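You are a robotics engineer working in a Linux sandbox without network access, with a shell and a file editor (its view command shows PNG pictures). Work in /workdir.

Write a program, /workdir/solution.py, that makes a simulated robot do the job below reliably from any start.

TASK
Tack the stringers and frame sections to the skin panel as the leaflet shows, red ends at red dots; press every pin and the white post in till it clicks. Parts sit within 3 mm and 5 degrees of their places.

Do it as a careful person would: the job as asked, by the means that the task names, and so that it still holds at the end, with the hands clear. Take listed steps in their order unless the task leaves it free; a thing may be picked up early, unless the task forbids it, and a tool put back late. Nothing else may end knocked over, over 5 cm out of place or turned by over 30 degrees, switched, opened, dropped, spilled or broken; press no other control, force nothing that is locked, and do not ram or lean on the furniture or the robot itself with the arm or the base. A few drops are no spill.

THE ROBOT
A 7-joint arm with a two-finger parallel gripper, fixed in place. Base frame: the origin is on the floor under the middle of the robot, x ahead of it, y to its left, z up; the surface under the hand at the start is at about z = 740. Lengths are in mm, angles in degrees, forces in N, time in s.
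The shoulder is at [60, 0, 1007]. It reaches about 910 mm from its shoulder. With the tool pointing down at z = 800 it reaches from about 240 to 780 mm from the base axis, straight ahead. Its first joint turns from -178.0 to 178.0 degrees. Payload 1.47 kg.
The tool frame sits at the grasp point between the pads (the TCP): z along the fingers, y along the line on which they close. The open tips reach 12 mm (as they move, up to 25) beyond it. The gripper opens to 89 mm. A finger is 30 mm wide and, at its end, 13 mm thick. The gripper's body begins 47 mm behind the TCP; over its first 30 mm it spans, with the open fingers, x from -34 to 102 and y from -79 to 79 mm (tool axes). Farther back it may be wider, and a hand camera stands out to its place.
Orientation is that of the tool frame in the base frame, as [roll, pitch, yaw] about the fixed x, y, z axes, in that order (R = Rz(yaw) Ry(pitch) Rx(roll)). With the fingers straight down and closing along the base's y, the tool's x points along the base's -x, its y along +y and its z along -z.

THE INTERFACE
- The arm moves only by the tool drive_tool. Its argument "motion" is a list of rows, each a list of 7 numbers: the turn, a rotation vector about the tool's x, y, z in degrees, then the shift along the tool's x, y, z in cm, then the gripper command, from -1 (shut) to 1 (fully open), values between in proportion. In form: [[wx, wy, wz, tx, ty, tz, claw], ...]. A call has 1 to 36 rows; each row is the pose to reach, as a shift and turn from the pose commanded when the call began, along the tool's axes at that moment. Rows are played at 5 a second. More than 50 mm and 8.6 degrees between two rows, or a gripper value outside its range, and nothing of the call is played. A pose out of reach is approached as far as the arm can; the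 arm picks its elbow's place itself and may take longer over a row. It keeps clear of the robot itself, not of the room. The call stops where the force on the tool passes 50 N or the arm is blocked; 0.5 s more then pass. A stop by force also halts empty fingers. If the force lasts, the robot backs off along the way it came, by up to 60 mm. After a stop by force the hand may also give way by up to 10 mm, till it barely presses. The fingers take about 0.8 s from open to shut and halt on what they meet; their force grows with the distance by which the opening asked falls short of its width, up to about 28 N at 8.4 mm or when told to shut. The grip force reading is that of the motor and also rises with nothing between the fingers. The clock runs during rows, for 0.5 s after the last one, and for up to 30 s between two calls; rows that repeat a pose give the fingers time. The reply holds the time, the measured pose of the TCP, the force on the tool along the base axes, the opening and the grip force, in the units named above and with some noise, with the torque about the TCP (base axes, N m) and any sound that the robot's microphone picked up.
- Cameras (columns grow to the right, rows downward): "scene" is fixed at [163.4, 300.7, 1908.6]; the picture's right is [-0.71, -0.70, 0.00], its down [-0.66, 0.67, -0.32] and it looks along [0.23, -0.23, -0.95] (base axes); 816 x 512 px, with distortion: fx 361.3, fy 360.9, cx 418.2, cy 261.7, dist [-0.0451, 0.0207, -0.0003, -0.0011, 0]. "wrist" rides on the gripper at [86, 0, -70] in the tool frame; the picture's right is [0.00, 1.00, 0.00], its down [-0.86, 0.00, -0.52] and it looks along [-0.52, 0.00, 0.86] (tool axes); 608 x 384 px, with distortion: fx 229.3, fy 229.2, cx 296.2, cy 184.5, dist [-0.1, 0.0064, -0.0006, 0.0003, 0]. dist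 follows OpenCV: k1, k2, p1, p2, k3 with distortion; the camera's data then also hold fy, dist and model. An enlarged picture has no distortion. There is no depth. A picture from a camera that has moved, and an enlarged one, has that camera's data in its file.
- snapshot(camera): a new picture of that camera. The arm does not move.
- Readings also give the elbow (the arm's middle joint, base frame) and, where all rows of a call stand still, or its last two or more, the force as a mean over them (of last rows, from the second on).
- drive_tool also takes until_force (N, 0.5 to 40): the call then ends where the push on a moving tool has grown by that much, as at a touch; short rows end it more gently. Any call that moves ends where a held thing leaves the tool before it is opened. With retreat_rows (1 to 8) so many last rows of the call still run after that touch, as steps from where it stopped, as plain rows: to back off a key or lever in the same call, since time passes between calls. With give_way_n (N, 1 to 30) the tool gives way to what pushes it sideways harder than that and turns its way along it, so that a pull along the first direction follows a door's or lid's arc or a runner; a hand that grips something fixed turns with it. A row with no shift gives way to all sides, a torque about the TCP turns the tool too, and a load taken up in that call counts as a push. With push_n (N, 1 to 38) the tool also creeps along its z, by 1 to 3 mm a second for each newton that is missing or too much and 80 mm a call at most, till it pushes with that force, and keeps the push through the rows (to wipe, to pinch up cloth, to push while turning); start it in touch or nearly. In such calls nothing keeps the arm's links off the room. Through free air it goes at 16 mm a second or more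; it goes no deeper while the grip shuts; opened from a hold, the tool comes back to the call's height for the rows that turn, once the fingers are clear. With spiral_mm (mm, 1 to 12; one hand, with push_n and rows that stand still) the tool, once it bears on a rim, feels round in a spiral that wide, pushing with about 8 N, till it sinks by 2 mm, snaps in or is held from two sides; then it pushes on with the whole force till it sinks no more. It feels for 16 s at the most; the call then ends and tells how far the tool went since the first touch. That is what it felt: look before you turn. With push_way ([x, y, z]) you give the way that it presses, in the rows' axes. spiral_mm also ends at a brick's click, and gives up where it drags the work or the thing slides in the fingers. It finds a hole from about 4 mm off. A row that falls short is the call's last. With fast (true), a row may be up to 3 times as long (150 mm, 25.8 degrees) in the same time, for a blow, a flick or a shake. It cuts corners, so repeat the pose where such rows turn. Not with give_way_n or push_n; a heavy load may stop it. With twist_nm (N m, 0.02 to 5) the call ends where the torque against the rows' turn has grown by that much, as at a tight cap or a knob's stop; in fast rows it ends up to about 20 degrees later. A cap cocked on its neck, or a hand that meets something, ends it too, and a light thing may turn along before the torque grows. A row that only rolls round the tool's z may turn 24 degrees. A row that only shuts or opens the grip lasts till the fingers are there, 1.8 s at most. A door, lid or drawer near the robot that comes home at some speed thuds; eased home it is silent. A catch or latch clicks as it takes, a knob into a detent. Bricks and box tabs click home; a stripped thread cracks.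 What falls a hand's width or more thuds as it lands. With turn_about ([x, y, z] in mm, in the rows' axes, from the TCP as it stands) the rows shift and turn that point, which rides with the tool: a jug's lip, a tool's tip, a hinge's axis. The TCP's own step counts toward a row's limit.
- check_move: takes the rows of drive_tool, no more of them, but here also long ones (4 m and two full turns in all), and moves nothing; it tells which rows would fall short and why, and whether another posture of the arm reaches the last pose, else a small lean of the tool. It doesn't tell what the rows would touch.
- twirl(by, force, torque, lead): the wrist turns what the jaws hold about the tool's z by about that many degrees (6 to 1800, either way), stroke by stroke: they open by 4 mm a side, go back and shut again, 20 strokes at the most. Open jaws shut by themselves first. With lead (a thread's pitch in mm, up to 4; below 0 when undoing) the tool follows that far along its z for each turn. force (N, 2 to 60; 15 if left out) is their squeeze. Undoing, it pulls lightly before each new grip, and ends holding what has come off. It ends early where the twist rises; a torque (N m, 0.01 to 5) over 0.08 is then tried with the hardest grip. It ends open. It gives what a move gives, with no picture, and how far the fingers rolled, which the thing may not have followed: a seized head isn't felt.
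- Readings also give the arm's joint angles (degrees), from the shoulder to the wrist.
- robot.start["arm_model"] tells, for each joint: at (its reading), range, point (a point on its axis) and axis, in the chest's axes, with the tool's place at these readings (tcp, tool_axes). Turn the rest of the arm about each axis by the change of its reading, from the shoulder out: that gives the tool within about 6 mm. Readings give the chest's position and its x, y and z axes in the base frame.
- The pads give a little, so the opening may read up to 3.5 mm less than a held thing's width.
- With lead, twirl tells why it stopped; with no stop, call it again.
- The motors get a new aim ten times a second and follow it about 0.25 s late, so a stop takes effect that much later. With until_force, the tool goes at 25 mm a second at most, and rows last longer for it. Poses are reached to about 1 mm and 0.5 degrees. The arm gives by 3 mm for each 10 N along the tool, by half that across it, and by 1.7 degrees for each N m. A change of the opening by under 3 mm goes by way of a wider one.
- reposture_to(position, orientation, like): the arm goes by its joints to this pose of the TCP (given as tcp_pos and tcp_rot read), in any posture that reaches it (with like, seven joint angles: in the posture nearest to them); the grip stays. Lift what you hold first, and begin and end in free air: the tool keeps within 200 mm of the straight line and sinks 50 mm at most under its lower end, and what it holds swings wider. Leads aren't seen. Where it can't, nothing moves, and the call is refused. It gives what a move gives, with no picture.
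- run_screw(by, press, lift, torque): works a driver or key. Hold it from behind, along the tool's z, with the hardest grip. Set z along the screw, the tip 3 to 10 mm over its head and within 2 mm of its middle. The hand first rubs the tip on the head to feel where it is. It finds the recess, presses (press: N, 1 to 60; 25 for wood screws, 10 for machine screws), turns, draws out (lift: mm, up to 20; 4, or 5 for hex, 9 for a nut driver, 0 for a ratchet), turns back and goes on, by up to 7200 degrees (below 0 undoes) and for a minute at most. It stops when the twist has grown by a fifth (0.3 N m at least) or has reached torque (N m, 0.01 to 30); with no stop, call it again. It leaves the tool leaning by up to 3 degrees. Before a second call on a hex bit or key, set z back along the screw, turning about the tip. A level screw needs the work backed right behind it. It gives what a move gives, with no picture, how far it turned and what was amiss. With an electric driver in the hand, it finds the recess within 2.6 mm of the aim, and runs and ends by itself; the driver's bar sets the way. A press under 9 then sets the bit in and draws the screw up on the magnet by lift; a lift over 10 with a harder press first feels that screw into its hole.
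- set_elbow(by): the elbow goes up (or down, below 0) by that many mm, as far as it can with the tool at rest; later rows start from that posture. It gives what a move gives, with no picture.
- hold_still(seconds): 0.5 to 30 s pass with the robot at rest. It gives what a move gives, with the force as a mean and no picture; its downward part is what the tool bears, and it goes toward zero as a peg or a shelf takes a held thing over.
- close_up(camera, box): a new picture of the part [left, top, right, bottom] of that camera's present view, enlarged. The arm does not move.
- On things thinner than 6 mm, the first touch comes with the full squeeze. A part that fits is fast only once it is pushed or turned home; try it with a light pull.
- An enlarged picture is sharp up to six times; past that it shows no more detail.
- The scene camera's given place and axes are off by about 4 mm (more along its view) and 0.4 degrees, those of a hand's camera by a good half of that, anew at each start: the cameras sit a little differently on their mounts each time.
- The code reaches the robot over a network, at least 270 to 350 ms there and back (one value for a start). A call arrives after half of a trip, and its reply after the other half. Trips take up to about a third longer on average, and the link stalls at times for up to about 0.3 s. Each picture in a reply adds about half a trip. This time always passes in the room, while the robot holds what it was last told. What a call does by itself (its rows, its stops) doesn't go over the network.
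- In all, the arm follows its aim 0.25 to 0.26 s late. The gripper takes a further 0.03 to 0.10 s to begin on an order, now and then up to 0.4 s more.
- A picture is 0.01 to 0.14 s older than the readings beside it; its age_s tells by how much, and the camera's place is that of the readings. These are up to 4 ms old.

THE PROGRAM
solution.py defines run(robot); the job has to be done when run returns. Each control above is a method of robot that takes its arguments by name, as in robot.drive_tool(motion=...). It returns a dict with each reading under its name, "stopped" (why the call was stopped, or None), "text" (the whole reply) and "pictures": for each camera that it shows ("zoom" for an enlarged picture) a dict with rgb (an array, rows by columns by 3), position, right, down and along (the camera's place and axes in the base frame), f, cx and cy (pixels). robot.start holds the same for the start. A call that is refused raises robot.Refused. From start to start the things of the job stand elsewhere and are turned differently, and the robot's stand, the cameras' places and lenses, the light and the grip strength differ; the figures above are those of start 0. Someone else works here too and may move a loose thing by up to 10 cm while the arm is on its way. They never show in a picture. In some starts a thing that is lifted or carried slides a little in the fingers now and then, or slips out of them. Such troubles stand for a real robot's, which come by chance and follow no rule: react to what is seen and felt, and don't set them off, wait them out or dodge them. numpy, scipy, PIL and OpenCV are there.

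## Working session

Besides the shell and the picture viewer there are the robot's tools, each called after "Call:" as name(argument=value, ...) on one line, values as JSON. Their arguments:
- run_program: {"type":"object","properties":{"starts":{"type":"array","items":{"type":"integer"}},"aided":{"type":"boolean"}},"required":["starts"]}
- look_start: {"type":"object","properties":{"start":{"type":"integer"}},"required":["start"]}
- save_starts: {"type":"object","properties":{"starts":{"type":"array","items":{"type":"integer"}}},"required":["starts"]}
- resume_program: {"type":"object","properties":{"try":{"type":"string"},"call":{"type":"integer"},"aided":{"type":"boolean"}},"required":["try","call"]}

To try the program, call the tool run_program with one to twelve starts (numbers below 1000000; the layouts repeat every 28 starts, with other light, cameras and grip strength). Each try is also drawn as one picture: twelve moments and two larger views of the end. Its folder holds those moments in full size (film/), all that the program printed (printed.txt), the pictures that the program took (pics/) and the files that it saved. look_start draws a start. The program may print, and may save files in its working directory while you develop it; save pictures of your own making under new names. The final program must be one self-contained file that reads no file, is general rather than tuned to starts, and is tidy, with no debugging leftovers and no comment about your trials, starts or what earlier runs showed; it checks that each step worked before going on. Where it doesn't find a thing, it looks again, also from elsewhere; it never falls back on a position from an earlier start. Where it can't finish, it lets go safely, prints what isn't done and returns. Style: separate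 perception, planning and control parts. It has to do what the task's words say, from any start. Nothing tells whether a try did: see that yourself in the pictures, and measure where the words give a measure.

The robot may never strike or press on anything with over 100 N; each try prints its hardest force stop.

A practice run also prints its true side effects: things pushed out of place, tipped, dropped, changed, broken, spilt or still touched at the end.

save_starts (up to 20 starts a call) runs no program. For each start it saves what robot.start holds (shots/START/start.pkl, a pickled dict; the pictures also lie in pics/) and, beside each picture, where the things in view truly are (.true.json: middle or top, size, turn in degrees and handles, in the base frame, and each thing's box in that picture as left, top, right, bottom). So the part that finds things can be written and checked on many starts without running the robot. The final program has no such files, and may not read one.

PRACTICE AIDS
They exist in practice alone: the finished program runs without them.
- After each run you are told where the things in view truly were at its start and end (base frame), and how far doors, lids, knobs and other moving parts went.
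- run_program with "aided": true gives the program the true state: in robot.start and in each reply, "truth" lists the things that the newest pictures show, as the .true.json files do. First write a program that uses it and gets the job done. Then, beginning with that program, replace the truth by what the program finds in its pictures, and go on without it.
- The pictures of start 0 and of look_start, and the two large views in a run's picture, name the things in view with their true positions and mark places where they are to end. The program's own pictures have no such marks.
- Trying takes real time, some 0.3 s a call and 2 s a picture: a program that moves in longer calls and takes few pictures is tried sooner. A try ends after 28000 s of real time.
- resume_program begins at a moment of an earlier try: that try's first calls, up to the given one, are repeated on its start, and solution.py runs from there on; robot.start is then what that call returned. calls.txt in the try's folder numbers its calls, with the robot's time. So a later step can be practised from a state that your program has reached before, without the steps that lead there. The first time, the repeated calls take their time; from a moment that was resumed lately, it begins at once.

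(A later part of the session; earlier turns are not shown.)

```bash
cd /workdir; cat src/20_view.py src/25_panel.py src/30_study.py
```

```text
# ======================================================================================
# Perception: pictures
# ======================================================================================

class View:
    """A picture with its camera, and the hand's state if the camera rides on the hand."""

    def __init__(self, picture, correction=None, tool=None, gap=None):
        self.rgb = np.asarray(picture["rgb"])[..., :3].astype(np.float32)
        u, _, v = np.linalg.svd(np.array([picture[k] for k in ("right", "down", "along")]).T)
        self.given = Pose(picture["position"], u @ v)
        self.camera = self.given @ (correction or Pose())
        self.focal = np.array([picture["f"], picture.get("fy", picture["f"])], float)
        self.centre = np.array([picture["cx"], picture["cy"]], float) - 0.25
        self.bulge = list(picture.get("dist", (0, 0)))[:2]
        self.tool, self.gap = tool, gap

    def project(self, points, camera=None):
        local = (camera or self.camera).local(points)
        flat = local[..., :2] / np.maximum(local[..., 2:], 1e-3)
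        if any(self.bulge):
            r2 = np.minimum((flat ** 2).sum(-1, keepdims=True), 3.5)
            flat *= 1 + r2 * (self.bulge[0] + r2 * self.bulge[1])
        return self.centre + self.focal * flat

    def rays(self, pixels):
        """Unit rays in the base frame through pixels of an undistorted picture."""
        flat = (np.asarray(pixels, float) - self.centre) / self.focal
        return unit(np.concatenate([flat, np.ones_like(flat[..., :1])], -1) @ self.camera.R.T)

    def on_level(self, pixels, z):
        rays = self.rays(pixels)
        return self.camera.p + rays * (z - self.camera.p[2]) / np.minimum(rays[..., 2:], -1e-3)

    def scale(self, point):
        """Pixels per mm at a point."""
        return self.focal[0] / self.camera.local(point)[..., 2]

    def read(self, image, pixels, outside=np.nan):
        """Interpolated values of an image, of this picture's size, at these pixels."""
        shape = pixels.shape[:-1]
        flat = np.clip(pixels.reshape(-1, 2), -9e3, 9e3).astype(np.float32)
        count = len(flat)
        rows = np.resize(flat, (count // 1024 + 1, 1024, 2))
        values = cv2.remap(image, rows, None, cv2.INTER_LINEAR, borderValue=(outside,) * 4)
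        return values.reshape((-1,) + image.shape[2:])[:count].reshape(shape + image.shape[2:])

    def sample(self, image, points, outside=np.nan):
        return self.read(image, self.project(points), outside)

    def cover(self, hulls, grow=0):
        """Mask of the pixels covered by the convex hulls of some point sets."""
        mask = np.zeros(self.rgb.shape[:2], np.uint8)
        for points in hulls:
            points = points[self.camera.local(points)[:, 2] > 5]
            if len(points) > 2:
                outline = cv2.convexHull(np.clip(self.project(points), -2e4, 2e4).astype(np.float32))
                cv2.fillConvexPoly(mask, np.round(outline * 8).astype(np.int32), 1, shift=3)
        return cv2.dilate(mask, disc(grow)) > 0

    def hand_mask(self, grow=4):
        """Mask of the pixels in which the hand sees itself."""
        if self.tool is None:
            return np.zeros(self.rgb.shape[:2], bool)
        face, tip = self.gap / 2, finger_reach(self.gap)
        parts = [box((-30, 33), (-56, 56), (-66, -47))]
        for side in (1, -1):
            parts += [box((-16, 16), (side * face, side * (face + 14)), (tip - 45, tip)),
                      box((-15, 15), (side * face, side * (face + 36)), (-60, tip - 42))]
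        return self.cover([part.at(self.tool).corners() for part in parts], grow)


def disc(radius):
    size = 2 * int(round(radius)) + 1
    return cv2.getStructuringElement(cv2.MORPH_ELLIPSE, (size, size))


def level_grid(frame, x, y, step, z=0.0):
    """Points (rows along x, columns along y) on a level of a frame."""
    xs, ys = np.meshgrid(np.arange(x[0], x[1] + step / 2, step),
                         np.arange(y[0], y[1] + step / 2, step), indexing="ij")
    return frame(np.stack([xs, ys, np.full_like(xs, z, float)], -1))


def blobs(mask):
    """Pixel index arrays (rows, columns) of a mask's connected parts, largest first."""
    count, labels, stats, _ = cv2.connectedComponentsWithStats(mask.astype(np.uint8))
    order = 1 + np.argsort(-stats[1:, cv2.CC_STAT_AREA])
    return [np.nonzero(labels == i) for i in order[:min(count, 80)]]


def is_green(rgb):
    r, g, b = np.moveaxis(rgb, -1, 0)
    return (g > 1.05 * r + 1) & (g > 1.14 * b) & (g < 1.85 * b)


def is_red(rgb):
    r, g, b = np.moveaxis(rgb, -1, 0)
    return (r > 1.6 * g + 8) & (r > 1.5 * b) & (g < 1.45 * b + 12)


def find_hole(view, frame, radius, search, lighter=0.0):
    """Middle of a dark round hole near the origin of a frame, in its xy plane, or None.

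    `lighter` is a picture that is added to the lightness to bring out the hole's rim.
    """
    step = radius / 10
    reach = search + 1.8 * radius
    grid = level_grid(frame, (-reach, reach), (-reach, reach), step)
    patch = view.sample(np.log(view.rgb[..., 1] + 12) + lighter, grid)
    hidden = view.sample(view.hand_mask().astype(np.float32), grid, 1.0) > 0
    patch[hidden] = np.nan
    if np.isnan(patch).mean() > 0.6:
        return None
    r = np.hypot(*np.mgrid[-17:18, -17:18])
    model = np.clip(r - 9.5, 0, 1).astype(np.float32)
    lost = cv2.matchTemplate(np.isnan(patch).astype(np.float32), (r < 14).astype(np.float32),
                             cv2.TM_CCORR) > 0.5
    patch = np.nan_to_num(patch, nan=float(np.nanmedian(patch)))
    fit = cv2.matchTemplate(patch, cv2.GaussianBlur(model, (0, 0), 1.2), cv2.TM_CCOEFF_NORMED)
    fit[lost] = 0
    i, j = np.unravel_index(fit.argmax(), fit.shape)
    if fit[i, j] < 0.6 or not (0 < i < fit.shape[0] - 1 and 0 < j < fit.shape[1] - 1):
        return None
    window = patch[i:i + 35, j:j + 35]
    if np.median(window[r > 12]) - np.median(window[r < 7]) < 0.15:
        return None
    di, dj = peak(fit[i - 1:i + 2, j]), peak(fit[i, j - 1:j + 2])
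    return grid[i + 17, j + 17] + frame.R @ [di * step, dj * step, 0]


def peak(three):
    """Offset of a parabola's top from the middle one of three samples."""
    a, b, c = three
    return np.clip((a - c) / (2 * np.minimum(a - 2 * b + c, -1e-9)), -1, 1)


# ======================================================================================
# Perception: the panel, and the hand camera's true mounting
# ======================================================================================

def green_patch(views, z):
    """Points of the largest green area that the views show on a level, within reach."""
    grid = level_grid(Pose(), (-500, 1000), (-900, 900), 3, z)
    green = np.zeros(grid.shape[:2], bool)
    for view in views:
        green |= is_green(view.sample(view.rgb, grid, 0.0))
    green &= np.linalg.norm(grid[..., :2], axis=-1) < 950
    parts = blobs(cv2.morphologyEx(green.astype(np.uint8), cv2.MORPH_OPEN, disc(5)))
    return grid[parts[0]] if parts and len(parts[0][0]) > 600 else None


def find_panel(view, z):
    """The panel's pose from a view of all of it: its green oblong, turned by the red dots."""
    patch = green_patch([view], z)
    if patch is None:
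        return None
    middle, size, angle = cv2.minAreaRect(patch[:, :2].astype(np.float32))
    if abs(np.sort(size) - 2 * np.array(SKIN_HALF)).max() > 25:
        return None
    across = angle * DEG + (0 if size[0] < size[1] else np.pi / 2)
    red = (view.rgb[..., 0] + 10) / (view.rgb[..., 1] + 10)

    def dots_seen(pose):
        return sum(view.sample(red, level_grid(pose @ Pose(dot), (-7, 7), (-7, 7), 1), 0.0)
                   .max() > 1.25 for dot in RED_DOTS)
    pose = max((Pose([*middle, z], rot_z(across + half)) for half in (0, np.pi)), key=dots_seen)
    return pose if dots_seen(pose) >= 2 else None


def calibrate(views, panel, search):
    """Fit the panel's pose and the camera's mounting error to the skin's holes in all views.

    Returns the pose, the correction and the typical residual in mm.
    """
    sightings = []
    for view in views:
        found = [(hole, find_hole(view, panel @ Pose(hole), 2.6, search)) for hole in SKIN_HOLES]
        found = [(hole, view.project(seen)) for hole, seen in found if seen is not None]
        if len(found) >= 3:
            sightings.append((view, *map(np.array, zip(*found))))
    if not sightings:
        raise Trouble("the skin's holes are not seen")

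    def unpack(x):
        return panel.nudged(np.r_[x[:3], 0, 0, x[3] / 200]), Pose(x[4:7], turn(x[7:] / 200))

    def errors(x):
        pose, correction = unpack(x)
        return np.concatenate([
            (view.project(pose(holes), view.given @ correction) - pixels).ravel()
            / view.scale(pose.p) for view, holes, pixels in sightings])

    def with_prior(x):
        return np.r_[errors(x), x[4:7] * 0.04, x[7:] * 0.1]
    x = least_squares(with_prior, np.zeros(10)).x
    x = least_squares(with_prior, x, loss="cauchy", f_scale=0.25).x
    return (*unpack(x), float(np.median(abs(errors(x)))))


# ======================================================================================
# Perception: what each pixel is likely to show
# ======================================================================================

STEEL = "steel"


def ramp(value, low, high):
    return np.clip((value - low) / (high - low), 0, 1).astype(np.float32)


def tones(rgb):
    """Lightness, redness and yellowness on a log scale."""
    r, g, b = np.moveaxis(np.log(rgb + 6), -1, 0)
    return np.stack([(r + g + b) / 3, r - g, g - b], -1)


def first_hits(view, solids, floor):
    """For each pixel, the nearest point of the solids or the floor, and that solid's index."""
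    rows, columns = view.rgb.shape[:2]
    rays = view.rays(np.mgrid[0.5:columns:2, 0.5:rows:2].T).astype(np.float32)
    reach = (floor - view.camera.p[2]) / np.minimum(rays[..., 2], -1e-3)
    which = np.full(reach.shape, -1.0, np.float32)
    for index, solid in enumerate(solids):
        near, far = 0.0, reach
        for axis, start, half in zip(solid.pose.R.T, solid.pose.local(view.camera.p), solid.half):
            rate = rays @ axis.astype(np.float32) + 1e-9
            a, b = float(-half - start) / rate, float(half - start) / rate
            near, far = np.maximum(near, np.minimum(a, b)), np.minimum(far, np.maximum(a, b))
        hit = (near > 0) & (near < far)
        reach[hit], which[hit] = near[hit], index
    points = (view.camera.p + rays * reach[..., None]).astype(np.float32)
    return tuple(cv2.resize(image, (columns, rows), interpolation=cv2.INTER_NEAREST)
                 for image in (points, which))


class Study:
    """A view read against what is known of the bench.

    `likeness` holds, for each material, a picture from 0 (not it) to 1 (it), with NaN
    where the hand or a known thing of that colour is in the way. `relief` is the height
    of the known surface in each pixel.
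    """

    def __init__(self, view, bench, ignore=()):
        self.view = view
        standing = [t for t in bench.things
                    if t not in ignore and (t.placed or isinstance(t.kind, BarKind))]
        fixed = [s.at(bench.panel) for s in RACKS + [PANEL_BASE, bench.leaflet]
                 + SURROUNDINGS[:2]]
        bars = [s for t in standing if isinstance(t.kind, BarKind) for s in t.solids]
        points, which = first_hits(view, fixed + bars, bench.top)
        x, y, z = np.moveaxis(bench.panel.local(points), -1, 0)
        self.scale = view.scale(points)
        pixel = disc(min(2.0 * np.median(self.scale), 12))

        def grown(mask):
            return cv2.dilate(mask.astype(np.uint8), pixel) > 0
        hand = view.hand_mask()
        on_bench = ((BENCH_X[0] < x) & (x < BENCH_X[1]) & (BENCH_Y[0] < y) & (y < BENCH_Y[1]))
        wood = (which < 0) & on_bench
        skin = (which == len(RACKS)) & (abs(x) < SKIN_HALF[0]) & (abs(y) < SKIN_HALF[1])
        rack_top = (which >= 0) & (which < len(RACKS)) & (z > BENCH_Z + 17)
        bar = which >= len(fixed)
        self.foreign = hand | grown(~on_bench | ((which > len(RACKS)) & ~bar))
        self.relief = cv2.dilate(np.where(bar | (which <= len(RACKS)), points[..., 2], -1e3)
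                                 .astype(np.float32), pixel)
        self.relief[hand] = 1e4

        tone = tones(cv2.GaussianBlur(view.rgb, (0, 0), 0.7))
        bare = wood & ~hand
        unclipped = bare & (view.rgb[..., 0] < 243)
        if unclipped.mean() > 0.08:
            bench.wood[1:] = np.median(tone[unclipped][::7, 1:], 0)
        if bare.mean() > 0.15:
            bench.wood[0] = np.median(tone[bare][::7, 0])
        light, red, yellow = np.moveaxis(tone - bench.wood, -1, 0)
        grey = ramp(-yellow, 0.05, 0.17) * ramp(-abs(red + 0.06), -0.16, -0.1)
        plain = ~grown(~wood & ~skin)
        self.likeness = {
            GOLD: ramp(yellow, 0.12, 0.42) * ramp(red, -0.04, 0.03),
            BLACK: ramp(-light, 0.55, 1.05) * ramp(-yellow, -0.03, 0.1),
            POST: grey * ramp(light + 0.45 * plain, -0.25, -0.05),
            STEEL: grey,
            STRINGER: ramp(yellow, 0.03, 0.11) * ramp(-red, 0.02, 0.07),
            FRAME: grey * ramp(light, -0.35, -0.15)}
        look_alike = {GOLD: self.foreign, BLACK: grown(~(wood | skin | rack_top)),
                      POST: self.foreign | grown(bar), STEEL: ~plain}
        for material, mask in look_alike.items():
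            set_pins = view.cover([s.corners() for t in standing for s in t.solids
                                   if isinstance(t.kind, PinKind) and material in (t.kind, STEEL)],
                                  len(pixel) // 2)
            image = self.likeness[material]
            image[hand | ((mask | set_pins) & (image > 0.15))] = np.nan

    def shows(self, points):
        """Whether each point is in the picture and not hidden by anything known."""
        return self.view.sample(self.relief, points, 1e4) < points[..., 2] + 3


def average_likeness(studies, material, points, least):
    """Mean likeness over the last axis of some points, counting those that can be seen."""
    total, count = 0.0, 0
    for study in studies:
        pixels = study.view.project(points)
        values = study.view.read(study.likeness[material], pixels)
        seen = (study.view.read(study.relief, pixels, 1e4) < points[..., 2] + 3) & ~np.isnan(values)
        total, count = total + np.where(seen, values, 0).sum(-1), count + seen.sum(-1)
    return total / np.maximum(count, least)


def find_leaflet(studies, panel):
    """The leaflet's solid in the panel frame, from where its white lower margin is."""
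    half = LEAFLET_HALF_WIDTH
    edge = np.linspace(-half + 4, half - 4, 12)
    on = LEAFLET_SLOPE([(0, y, 4) for y in edge] + [(0, s * (half - 4), z) for s in (1, -1)
                                                    for z in (6, 12, 18)])
    off = np.array([(-5, y, 0) for y in edge] + [(x, s * (half + 6), 0) for s in (1, -1)
                                                 for x in (0, 3, 6)])
    x, y, angle = (a.ravel() for a in np.meshgrid(
        np.arange(222, 280, 4), np.arange(-110, 111, 4), np.arange(-4.5, 4.6, 1.5) * DEG))
    middles = np.c_[x, y, np.full(len(x), BENCH_Z)][:, None]
    white = [average_likeness(studies, FRAME, panel(middles + points @ rot_z(-angle)), 12)
             for points in (on, off)]
    fit = white[0] - white[1]
    if fit.max() < 0.5:
        return LEAFLET_ZONE
    best = fit > fit.max() - 0.02
    return LEAFLET.at(Pose(middles[best, 0].mean(0), rot_z(angle[best].mean())))
```

```bash
cd /workdir; cat src/32_bars.py src/34_pins.py src/40_kinematics.py
```

```text
# ======================================================================================
# Perception: stringers and frame sections
# ======================================================================================

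def bar_holes(studies, kind, pose, search):
    """(nominal, seen) pairs, in the bar's own frame, of its holes that the studies show."""
    pairs = []
    for study, (x, radius) in itertools.product(studies, kind.holes):
        hole = pose @ Pose([x, 0, kind.flange])
        if study.shows(hole.p[None])[0]:
            seen = find_hole(study.view, hole, radius, search, 0.4 * study.likeness[kind])
            if seen is not None:
                pairs.append(([x, 0], pose.local(seen)[:2]))
    return np.array(pairs).reshape(-1, 2, 2)


def fit_bar(studies, kind, pose):
    """Refine a bar's pose on its holes. Returns it and the number of holes that agree."""
    agreeing = 0
    for search in (7, 3):
        nominal, seen = bar_holes(studies, kind, pose, search).transpose(1, 0, 2)
        if len(nominal) < 2 or np.ptp(nominal[:, 0]) < 80:
            return pose, 0

        def errors(x):
            return (nominal + x[:2] + nominal[:, ::-1] * x[2] / 100 - seen).ravel()
        x = least_squares(errors, np.zeros(3), loss="soft_l1", f_scale=0.3).x
        pose = pose.nudged([x[0], x[1], 0, 0, 0, x[2] / 100])
        agreeing = len(set(nominal[abs(errors(x)).reshape(-1, 2).max(1) < 1.2, 0]))
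    return pose, agreeing


def bar_from_cap(studies, kind, cap):
    """The pose in which a bar runs from its red cap, and how much of its top is seen there."""
    angles, aside = (a.ravel() for a in np.meshgrid(np.arange(0, 360, 0.5) * DEG, [-3, 0, 3]))
    along = np.linspace(20, 2 * kind.half_length - 12, 30)
    lines = ((cap + aside[:, None] * heading(angles + np.pi / 2))[:, None]
             + along[:, None] * heading(angles)[:, None])
    support = average_likeness(studies, kind, lines, 12)
    top = angles[support.argmax()]
    best = (support > support.max() - 0.05) & (abs(wrap(angles - top)) < 12 * DEG)
    rough = top + wrap(angles[best] - top).mean()
    return Pose(cap - rot_z(rough) @ kind.cap, rot_z(rough)), support.max()


def red_caps(study, height):
    """Middle pixels of the red patches that are about as large as a bar's red end."""
    view = study.view
    for rows, columns in blobs(is_red(view.rgb) & ~study.foreign):
        middle = np.array([columns.mean(), rows.mean()])
        if 60 < len(rows) / view.scale(view.on_level(middle, height)) ** 2 < 700:
            yield middle


def find_bars(studies, bench):
    """The bars that lie upright with their red ends in view, as Things."""
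    found = []
    for study in studies:
        for middle in red_caps(study, bench.top + 30):
            options = []
            for kind, level in itertools.product((STRINGER, FRAME), (bench.top, bench.panel.p[2])):
                cap = study.view.on_level(middle, level + kind.height - 2) + 2 * UP
                if any(np.linalg.norm(t.pose(t.kind.cap) - cap) < 20 for t in found):
                    options = []
                    break
                pose, support = bar_from_cap(studies, kind, cap)
                if support < 0.6 or bench.level_under(pose.p) != level:
                    continue
                for swing in (0, 2, -2):
                    swung = Pose(cap) @ Pose(R=rot_z(swing * DEG)) @ Pose(-cap) @ pose
                    fitted, holes = fit_bar(studies, kind, swung)
                    options.append((holes, Thing(kind, fitted)))
                    if holes >= 4:
                        break
            holes, thing = max(options, key=lambda option: option[0], default=(0, None))
            if holes >= 3:
                found.append(thing)
    return found
# ======================================================================================
# Perception: pins and the post
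# ======================================================================================

def pin_rim(kind):
    """Points round a pin's silhouette, one to a row.

    Columns: station along the pin, offset across it, bulge of the end face, the outward
    normal (along, across), the room inside, whether it is steel there, and a weight.
    """
    stations, radii = np.array(kind.outline, float).T
    rows = []
    for side in (1, -1):
        for s in np.r_[kind.head + 1.5, np.linspace(kind.head + 7, kind.shoulder - 1.5, 8)]:
            rows.append((s, side * np.interp(s, stations, radii), 0, 0, side, 5, 0, 1))
        for s in np.linspace(kind.shoulder + 3, kind.point - 4.5, 3):
            r = np.interp(s, stations, radii)
            rows.append((s, side * r, 0, 0, side, r, kind is not POST, 1))
        for end, s, r in ((-1, kind.head, kind.radius - 0.3),
                          (1, kind.shoulder, np.interp(kind.shoulder - 0.01, stations, radii))):
            for angle in np.radians((25, 45, 62) if end < 0 or kind is POST else (0, 45)):
                rows.append((s, side * r * np.sin(angle), end * r * np.cos(angle),
                             end * 0.95, side * 0.3 * np.sin(angle), 3, 0, 1.2))
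    rows.append((kind.point - 0.7, 0, 0, 1, 0, 5, kind is not POST, 1))
    return np.array(rows, float)


PIN_RIMS = {kind: pin_rim(kind) for kind in PIN_KINDS}


def pin_scores(studies, kind, middles, axes, band):
    """For each pose, the contrast across its silhouette: about 1 where a pin truly is."""
    s, across, bulge, out_along, out_across, room, steel, weight = PIN_RIMS[kind].T
    total, count = 0.0, 0.0
    for study in studies:
        sight = unit(middles - study.view.camera.p)
        sideways = unit(np.cross(axes, sight))
        lengthwise = np.cross(sight, sideways)
        radial = np.cross(sideways, axes)
        radial *= np.sign((radial * lengthwise).sum(1, keepdims=True))
        rim = middles[:, None] + np.c_[s, across, bulge] @ np.stack([axes, sideways, radial], 1)
        out = np.c_[out_along, out_across] @ np.stack([lengthwise, sideways], 1)
        wide = max(band, 2.4 / study.view.scale(middles[0]))
        both = np.stack([rim - out * np.minimum(wide, room)[:, None], rim + out * wide])
        pixels = study.view.project(both)
        values = np.where(steel > 0, study.view.read(study.likeness[STEEL], pixels),
                          study.view.read(study.likeness[kind], pixels))
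        values[study.view.read(study.relief, pixels, 1e4) > both[..., 2] + 5] = np.nan
        known = ~np.isnan(values)
        inside, outside = np.nan_to_num(values)
        total = total + (np.where(known[1], inside - outside, 0.5 * inside) * known[0]) @ weight
        count = count + known[0] @ weight
    return total / np.maximum(count, 0.6 * weight.sum() * len(studies))


def climb(studies, kind, middles, axes, constrain, stages, rng, tries=70):
    """Improve several poses at once by ever smaller random steps. Returns them and scores."""
    for size, band in stages:
        shifts, swings = rng.normal(size=(2, len(middles), tries, 3)) * size
        shifts[:, 0] = swings[:, 0] = 0
        m, a = constrain((middles[:, None] + shifts).reshape(-1, 3),
                         unit(axes[:, None] + swings / 16).reshape(-1, 3))
        scores = pin_scores(studies, kind, m, a, band).reshape(len(middles), tries)
        elite = np.argsort(-scores, 1)[:, :max(3, tries // 20), None]
        middles, axes = (np.take_along_axis(x.reshape(-1, tries, 3), elite, 1).mean(1)
                         for x in (m, a))
        middles, axes = constrain(middles, unit(axes))
    return middles, axes, pin_scores(studies, kind, middles, axes, stages[-1][1])


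ROUGH_STAGES = [(3, 3), (2, 2.5), (1.3, 2), (0.8, 1.5)]
FINE_STAGES = [(1, 1.5), (0.7, 1.2), (0.5, 1), (0.3, 0.8), (0.2, 0.8), (0.1, 0.8)]


def fit_pin(studies, kind, middles, axes, constrain):
    """The best (pose, score) that can be reached from some guesses, either way round."""
    rng = np.random.default_rng(0)
    middles, axes = constrain(middles, axes)
    best = np.argsort(-pin_scores(studies, kind, middles, axes, 3.0))[:5]
    middles, axes, scores = climb(studies, kind, middles[best], axes[best], constrain,
                                  ROUGH_STAGES, rng)
    middle, axis = middles[scores.argmax()], axes[scores.argmax()]
    middles = np.array([middle, middle + axis * (kind.head + kind.shoulder)])
    middles, axes, scores = climb(studies, kind, middles, np.array([axis, -axis]), constrain,
                                  FINE_STAGES, rng, 160)
    return pose_along(middles[scores.argmax()], axes[scores.argmax()]), scores.max()


def lying_on(bench, kind):
    """Constraint for a pin that lies flat: it rests on its head's ring and its body."""
    droop, height = (0.0, kind.radius) if kind is POST else (0.036, 6.25)

    def constrain(middles, axes):
        z = bench.level_under(middles) + height
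        return np.c_[middles[:, :2], z], unit(unit(axes * [1, 1, 0]) - droop * UP)
    return constrain


def anywhere_on(bench, kind):
    """Constraint for a pin that may lean or stand: low, but not inside the bench top."""
    def constrain(middles, axes):
        level = np.hypot(axes[:, 0], axes[:, 1])
        lowest = np.max([r * level - s * axes[:, 2] for s, r in kind.outline], 0)
        return np.c_[middles[:, :2], np.clip(middles[:, 2], bench.top + lowest - 0.5,
                                             bench.top + 70)], axes
    return constrain


def pin_at(studies, bench, kind, pixels):
    """The best (pose, score) of a pin that covers some of these pixels of the last study."""
    rng, view = np.random.default_rng(1), studies[-1].view
    body = (kind.head + kind.shoulder) / 2

    def guesses(count, heights, steepness):
        seen = pixels[rng.integers(len(pixels), size=count)]
        axes = unit(heading(rng.uniform(0, 2 * np.pi, count)) + steepness[:, None] * UP)
        return view.on_level(seen, heights[:, None]) - body * axes, axes
    level = bench.level_under(view.on_level(pixels.mean(0), bench.panel.p[2] + 6))
    flat = fit_pin(studies, kind, *guesses(900, np.full(900, level + 6), np.zeros(900)),
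                   lying_on(bench, kind))
    if flat[1] > (0.72 if len(studies) == 1 else 0.85):
        return flat
    middles, axes = guesses(4000, level + rng.uniform(5, 45, 4000),
                            np.tan(rng.uniform(-1.57, 1.0, 4000)))
    free = fit_pin(studies, kind, np.vstack([middles, flat[0].p]), np.vstack([axes, flat[0].axis]),
                   anywhere_on(bench, kind))
    return free if free[1] > flat[1] + (0.15 if len(studies) == 1 else 0.06) else flat


def find_pins(studies, bench, kind):
    """The loose pins of a kind in the last study, fitted to all studies, as Things."""
    study, found = studies[-1], []
    view = study.view
    scale = float(np.median(study.scale))
    left = ((np.nan_to_num(study.likeness[kind]) > 0.5) & ~study.foreign).astype(np.uint8)
    left = cv2.morphologyEx(left, cv2.MORPH_CLOSE, disc(min(1.5 * scale, 6)))
    for _ in range(14):
        cores = blobs(cv2.distanceTransform(left, cv2.DIST_L2, 3) > 4.2 * study.scale)
        if not cores:
            break
        pixels = np.stack(cores[0][::-1], 1)
        pose, score = pin_at(studies, bench, kind, pixels)
        thing = Thing(kind, pose, score)
        covered = view.cover([s.corners() for s in thing.solids], 1.5 * scale)
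        if score > 0.4 and covered[cores[0]].any():
            left[covered] = 0
            if all(np.linalg.norm(other.pose.p - pose.p) > 9 for other in found):
                found.append(thing)
        else:
            core = np.zeros_like(left)
            core[cores[0]] = 1
            left[cv2.dilate(core, disc(min(4 * scale, 18))) > 0] = 0
    return found
# ======================================================================================
# Planning: the arm and its hand
# ======================================================================================

FINGER_HALF_WIDTH = 15.0
WIDEST_GAP = 88.0


def finger_reach(gap):
    """How far the fingertips stand beyond the TCP; they move on an arc."""
    return 25.2 - 55 + np.sqrt(55 ** 2 - (gap / 2 - 9.5) ** 2)


def finger_points(gap):
    """Points on both fingers in the tool frame."""
    wide, face, tip = (-FINGER_HALF_WIDTH, FINGER_HALF_WIDTH), gap / 2, finger_reach(gap)
    one = np.vstack([shell(wide, (face, face + 13), (tip - 18, tip), 3.4),
                     shell(wide, (face, face + 14), (tip - 42, tip - 23), 7),
                     shell((-14, 14), (face, face + 32), (tip - 72, tip - 50), 12)])
    return np.vstack([one, one * [1, -1, 1]])


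HAND_POINTS = np.vstack([
    shell((-28, 30), (-53, 53), (-160, -48), 18),
    shell((-7, 7), (-88, 88), (-97, -50), 16),
    shell((-58, -32), (-20, 20), (-124, -86), 13),
    Pose([94, 0, -85], rot_y(-31 * DEG))(shell((-13, 13), (-14, 14), (-13, 13), 9)),
    np.linspace([38, 0, -128], [82, 0, -98], 5)])


class Kinematics:
    """The arm as a z-y-z-y-z-y-z chain, with its link offsets taken from the robot's model."""

    def __init__(self, start):
        model = start["arm_model"]
        chest = Pose(start["chest position"], np.array(start["chest axes"]).T)
        self.low, self.high = np.radians(model["range"]).T
        upright, joints = Pose(), []
        for point, axis, angle in zip(model["point"], model["axis"], np.radians(model["at"])):
            joints.append(upright(point))
            undo = turn(-angle * unit(axis))
            upright = upright @ Pose(point - undo @ point, undo)
        tool = upright @ Pose(model["tcp"], np.array(model["tool_axes"]).T)
        in_plane = np.array([1.0, 0.0, 1.0])
        self.shoulder = chest(joints[0])
        self.upper = (joints[3] - joints[0]) * in_plane
        self.fore = (joints[5] - joints[3]) * in_plane
        self.hand = (tool.p - joints[5]) * in_plane
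        self.mount = tool.R.round()

    def links(self, q):
        """Elbow, wrist, wrist axis, TCP and tool axes for an array of postures."""
        upper = rot_z(q[:, 0]) @ rot_y(q[:, 1]) @ rot_z(q[:, 2])
        fore = upper @ rot_y(q[:, 3])
        hand = fore @ rot_z(q[:, 4]) @ rot_y(q[:, 5])
        elbow = self.shoulder + upper @ self.upper
        wrist = elbow + fore @ self.fore
        tool = hand @ rot_z(q[:, 6]) @ self.mount
        return elbow, wrist, hand[:, :, 1], wrist + hand @ self.hand, tool

    def tool(self, q):
        *_, p, R = self.links(q[None])
        return Pose(p[0], R[0])

    def postures(self, pose):
        """Joint angles that reach a pose: a closed-form solution for each last-joint angle."""
        q7 = np.arange(-171, 172, 1.5) * DEG
        hand = pose.R @ self.mount.T @ rot_z(-q7)
        span = pose.p - hand @ self.hand - self.shoulder
        a, b = np.linalg.norm(self.upper), np.linalg.norm(self.fore)
        bend = ((span ** 2).sum(1) - a * a - b * b) / (2 * a * b)
        q7, hand, span, bend = (x[abs(bend) < 1] for x in (q7, hand, span, bend))
        q4 = np.arctan2(*self.upper[::2]) - np.arctan2(*self.fore[::2]) + np.arccos(bend)
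        folded = self.upper + rot_y(q4) @ self.fore
        splay = q4 - np.arctan2(folded[:, 0], folded[:, 2])
        line = unit(span)
        side = np.cross(line, hand[:, :, 1])
        swivel = (-np.cos(splay) * (line * hand[:, :, 1]).sum(1)
                  / (np.sin(splay) * np.linalg.norm(side, axis=1) + 1e-12))
        q7, hand, q4, splay, line, side, swivel = (
            x[abs(swivel) <= 1] for x in (q7, hand, q4, splay, line, unit(side), swivel))
        found = []
        for sign in (1, -1):
            hinge = (swivel[:, None] * side
                     + sign * np.sqrt(1 - swivel ** 2)[:, None] * np.cross(line, side))
            along = np.cos(splay)[:, None] * line + np.sin(splay)[:, None] * np.cross(hinge, line)
            fore = np.stack([np.cross(hinge, along), hinge, along], -1)
            upper, wrist = fore @ rot_y(-q4), fore.transpose(0, 2, 1) @ hand
            q1 = np.arctan2(upper[:, 1, 2], upper[:, 0, 2])
            q2 = np.arccos(np.clip(upper[:, 2, 2], -1, 1))
            q3 = np.arctan2(upper[:, 2, 1], -upper[:, 2, 0])
            q5 = np.arctan2(-wrist[:, 0, 1], wrist[:, 1, 1])
            q6 = np.arctan2(-wrist[:, 2, 0], wrist[:, 2, 2])
            found += [np.c_[q1, q2, q3, q4, q5, q6, q7],
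                      np.c_[wrap(q1 + np.pi), -q2, wrap(q3 + np.pi), q4, q5, q6, q7]]
        q = np.vstack(found)
        return q[((q > self.low + 4 * DEG) & (q < self.high - 4 * DEG)).all(1)]

    def strain(self, q):
        """How awkward each posture is: elbow swung out, joints near their ends, arm taut."""
        def over(value, limit):
            return np.maximum(0, value - limit * DEG)
        size = abs(q)
        return (0.5 * size[:, 2] + 2 * over(size[:, 2], 50) + 0.15 * size[:, 4]
                + 1.5 * over(size[:, 4], 110) + 4 * over(size[:, 6], 150)
                + 2 * over(size[:, 0], 100) + 2 * over(-q[:, 1], 25) + 2 * over(q[:, 1], 90)
                + 2.5 * over(-q[:, 3], -50) + 4 * over(q[:, 3], 155)
                + 1.5 * over(-q[:, 5], -20) + 3 * over(q[:, 5], 125))

    def spheres(self, q):
        """Middles (postures x spheres x 3) and radii of spheres that cover the links."""
        elbow, wrist, axis, tcp, R = self.links(q)
        middles = ([(self.shoulder + elbow) / 2]
                   + [elbow + (wrist - elbow) * t for t in (0, 0.25, 0.5, 0.75)]
                   + [wrist + axis * s for s in (-45, 45)]
                   + [tcp - R[:, :, 2] * s for s in (250, 215, 180)])
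        return np.stack(middles, 1), np.array([75, 75, 75, 75, 75, 56, 56, 50, 48, 48.0])

    def folded_on_itself(self, q):
        """Whether the hand or wrist comes near the arm's own column, upper arm or forearm."""
        elbow, wrist, _, tcp, R = self.links(q)
        marks = np.array([(0, 0, 10), (0, 45, -70), (0, -45, -70), (75, 0, -90), (0, 0, -160)])
        hand = tcp[:, None] + marks @ R.transpose(0, 2, 1)
        foot = np.broadcast_to(self.shoulder - 270 * UP, elbow.shape)
        top = np.broadcast_to(self.shoulder, elbow.shape)
        near = np.zeros(len(q), bool)
        for a, b, room in ((foot, top, 125), (top, elbow, 125),
                           (elbow, elbow + 0.8 * (wrist - elbow), 105)):
            line, offset = (b - a)[:, None], hand - a[:, None]
            t = np.clip((offset * line).sum(2) / (line * line).sum(2), 0, 1)
            near |= np.linalg.norm(offset - t[..., None] * line, axis=2).min(1) < room
        return near | (q[:, 3] > 168 * DEG)


class Obstacles:
    """A set of solids above the bench top, for distance queries."""

    def __init__(self, solids, floor):
        self.floor = floor
        self.middle = np.array([s.pose.p for s in solids])
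        self.axes = np.array([s.pose.R for s in solids])
        self.half = np.array([s.half for s in solids])
        self.round = np.array([s.round for s in solids])

    def _distances(self, points, which):
        d = abs((points[None] - self.middle[which, None]) @ self.axes[which])
        rods = self.round[which]
        d[rods, :, 1] = np.hypot(d[rods, :, 1], d[rods, :, 2])
        d[rods, :, 2] = -1e3
        d -= self.half[which, None]
        return np.linalg.norm(np.maximum(d, 0), axis=2) + np.minimum(d.max(2), 0)

    def distance(self, points, beyond=30.0, floor=True):
        """Distance of each point from the nearest solid, capped at `beyond`."""
        flat = points.reshape(-1, 3)
        middle = (flat.min(0) + flat.max(0)) / 2
        size = np.linalg.norm(flat - middle, axis=1).max()
        every = np.arange(len(self.half))
        near = every[self._distances(middle[None], every)[:, 0] < size + beyond]
        d = np.minimum(flat[:, 2] - self.floor if floor else np.full(len(flat), beyond), beyond)
        if len(near):
            d = np.minimum(d, self._distances(flat, near).min(0))
        return d.reshape(points.shape[:-1])
```

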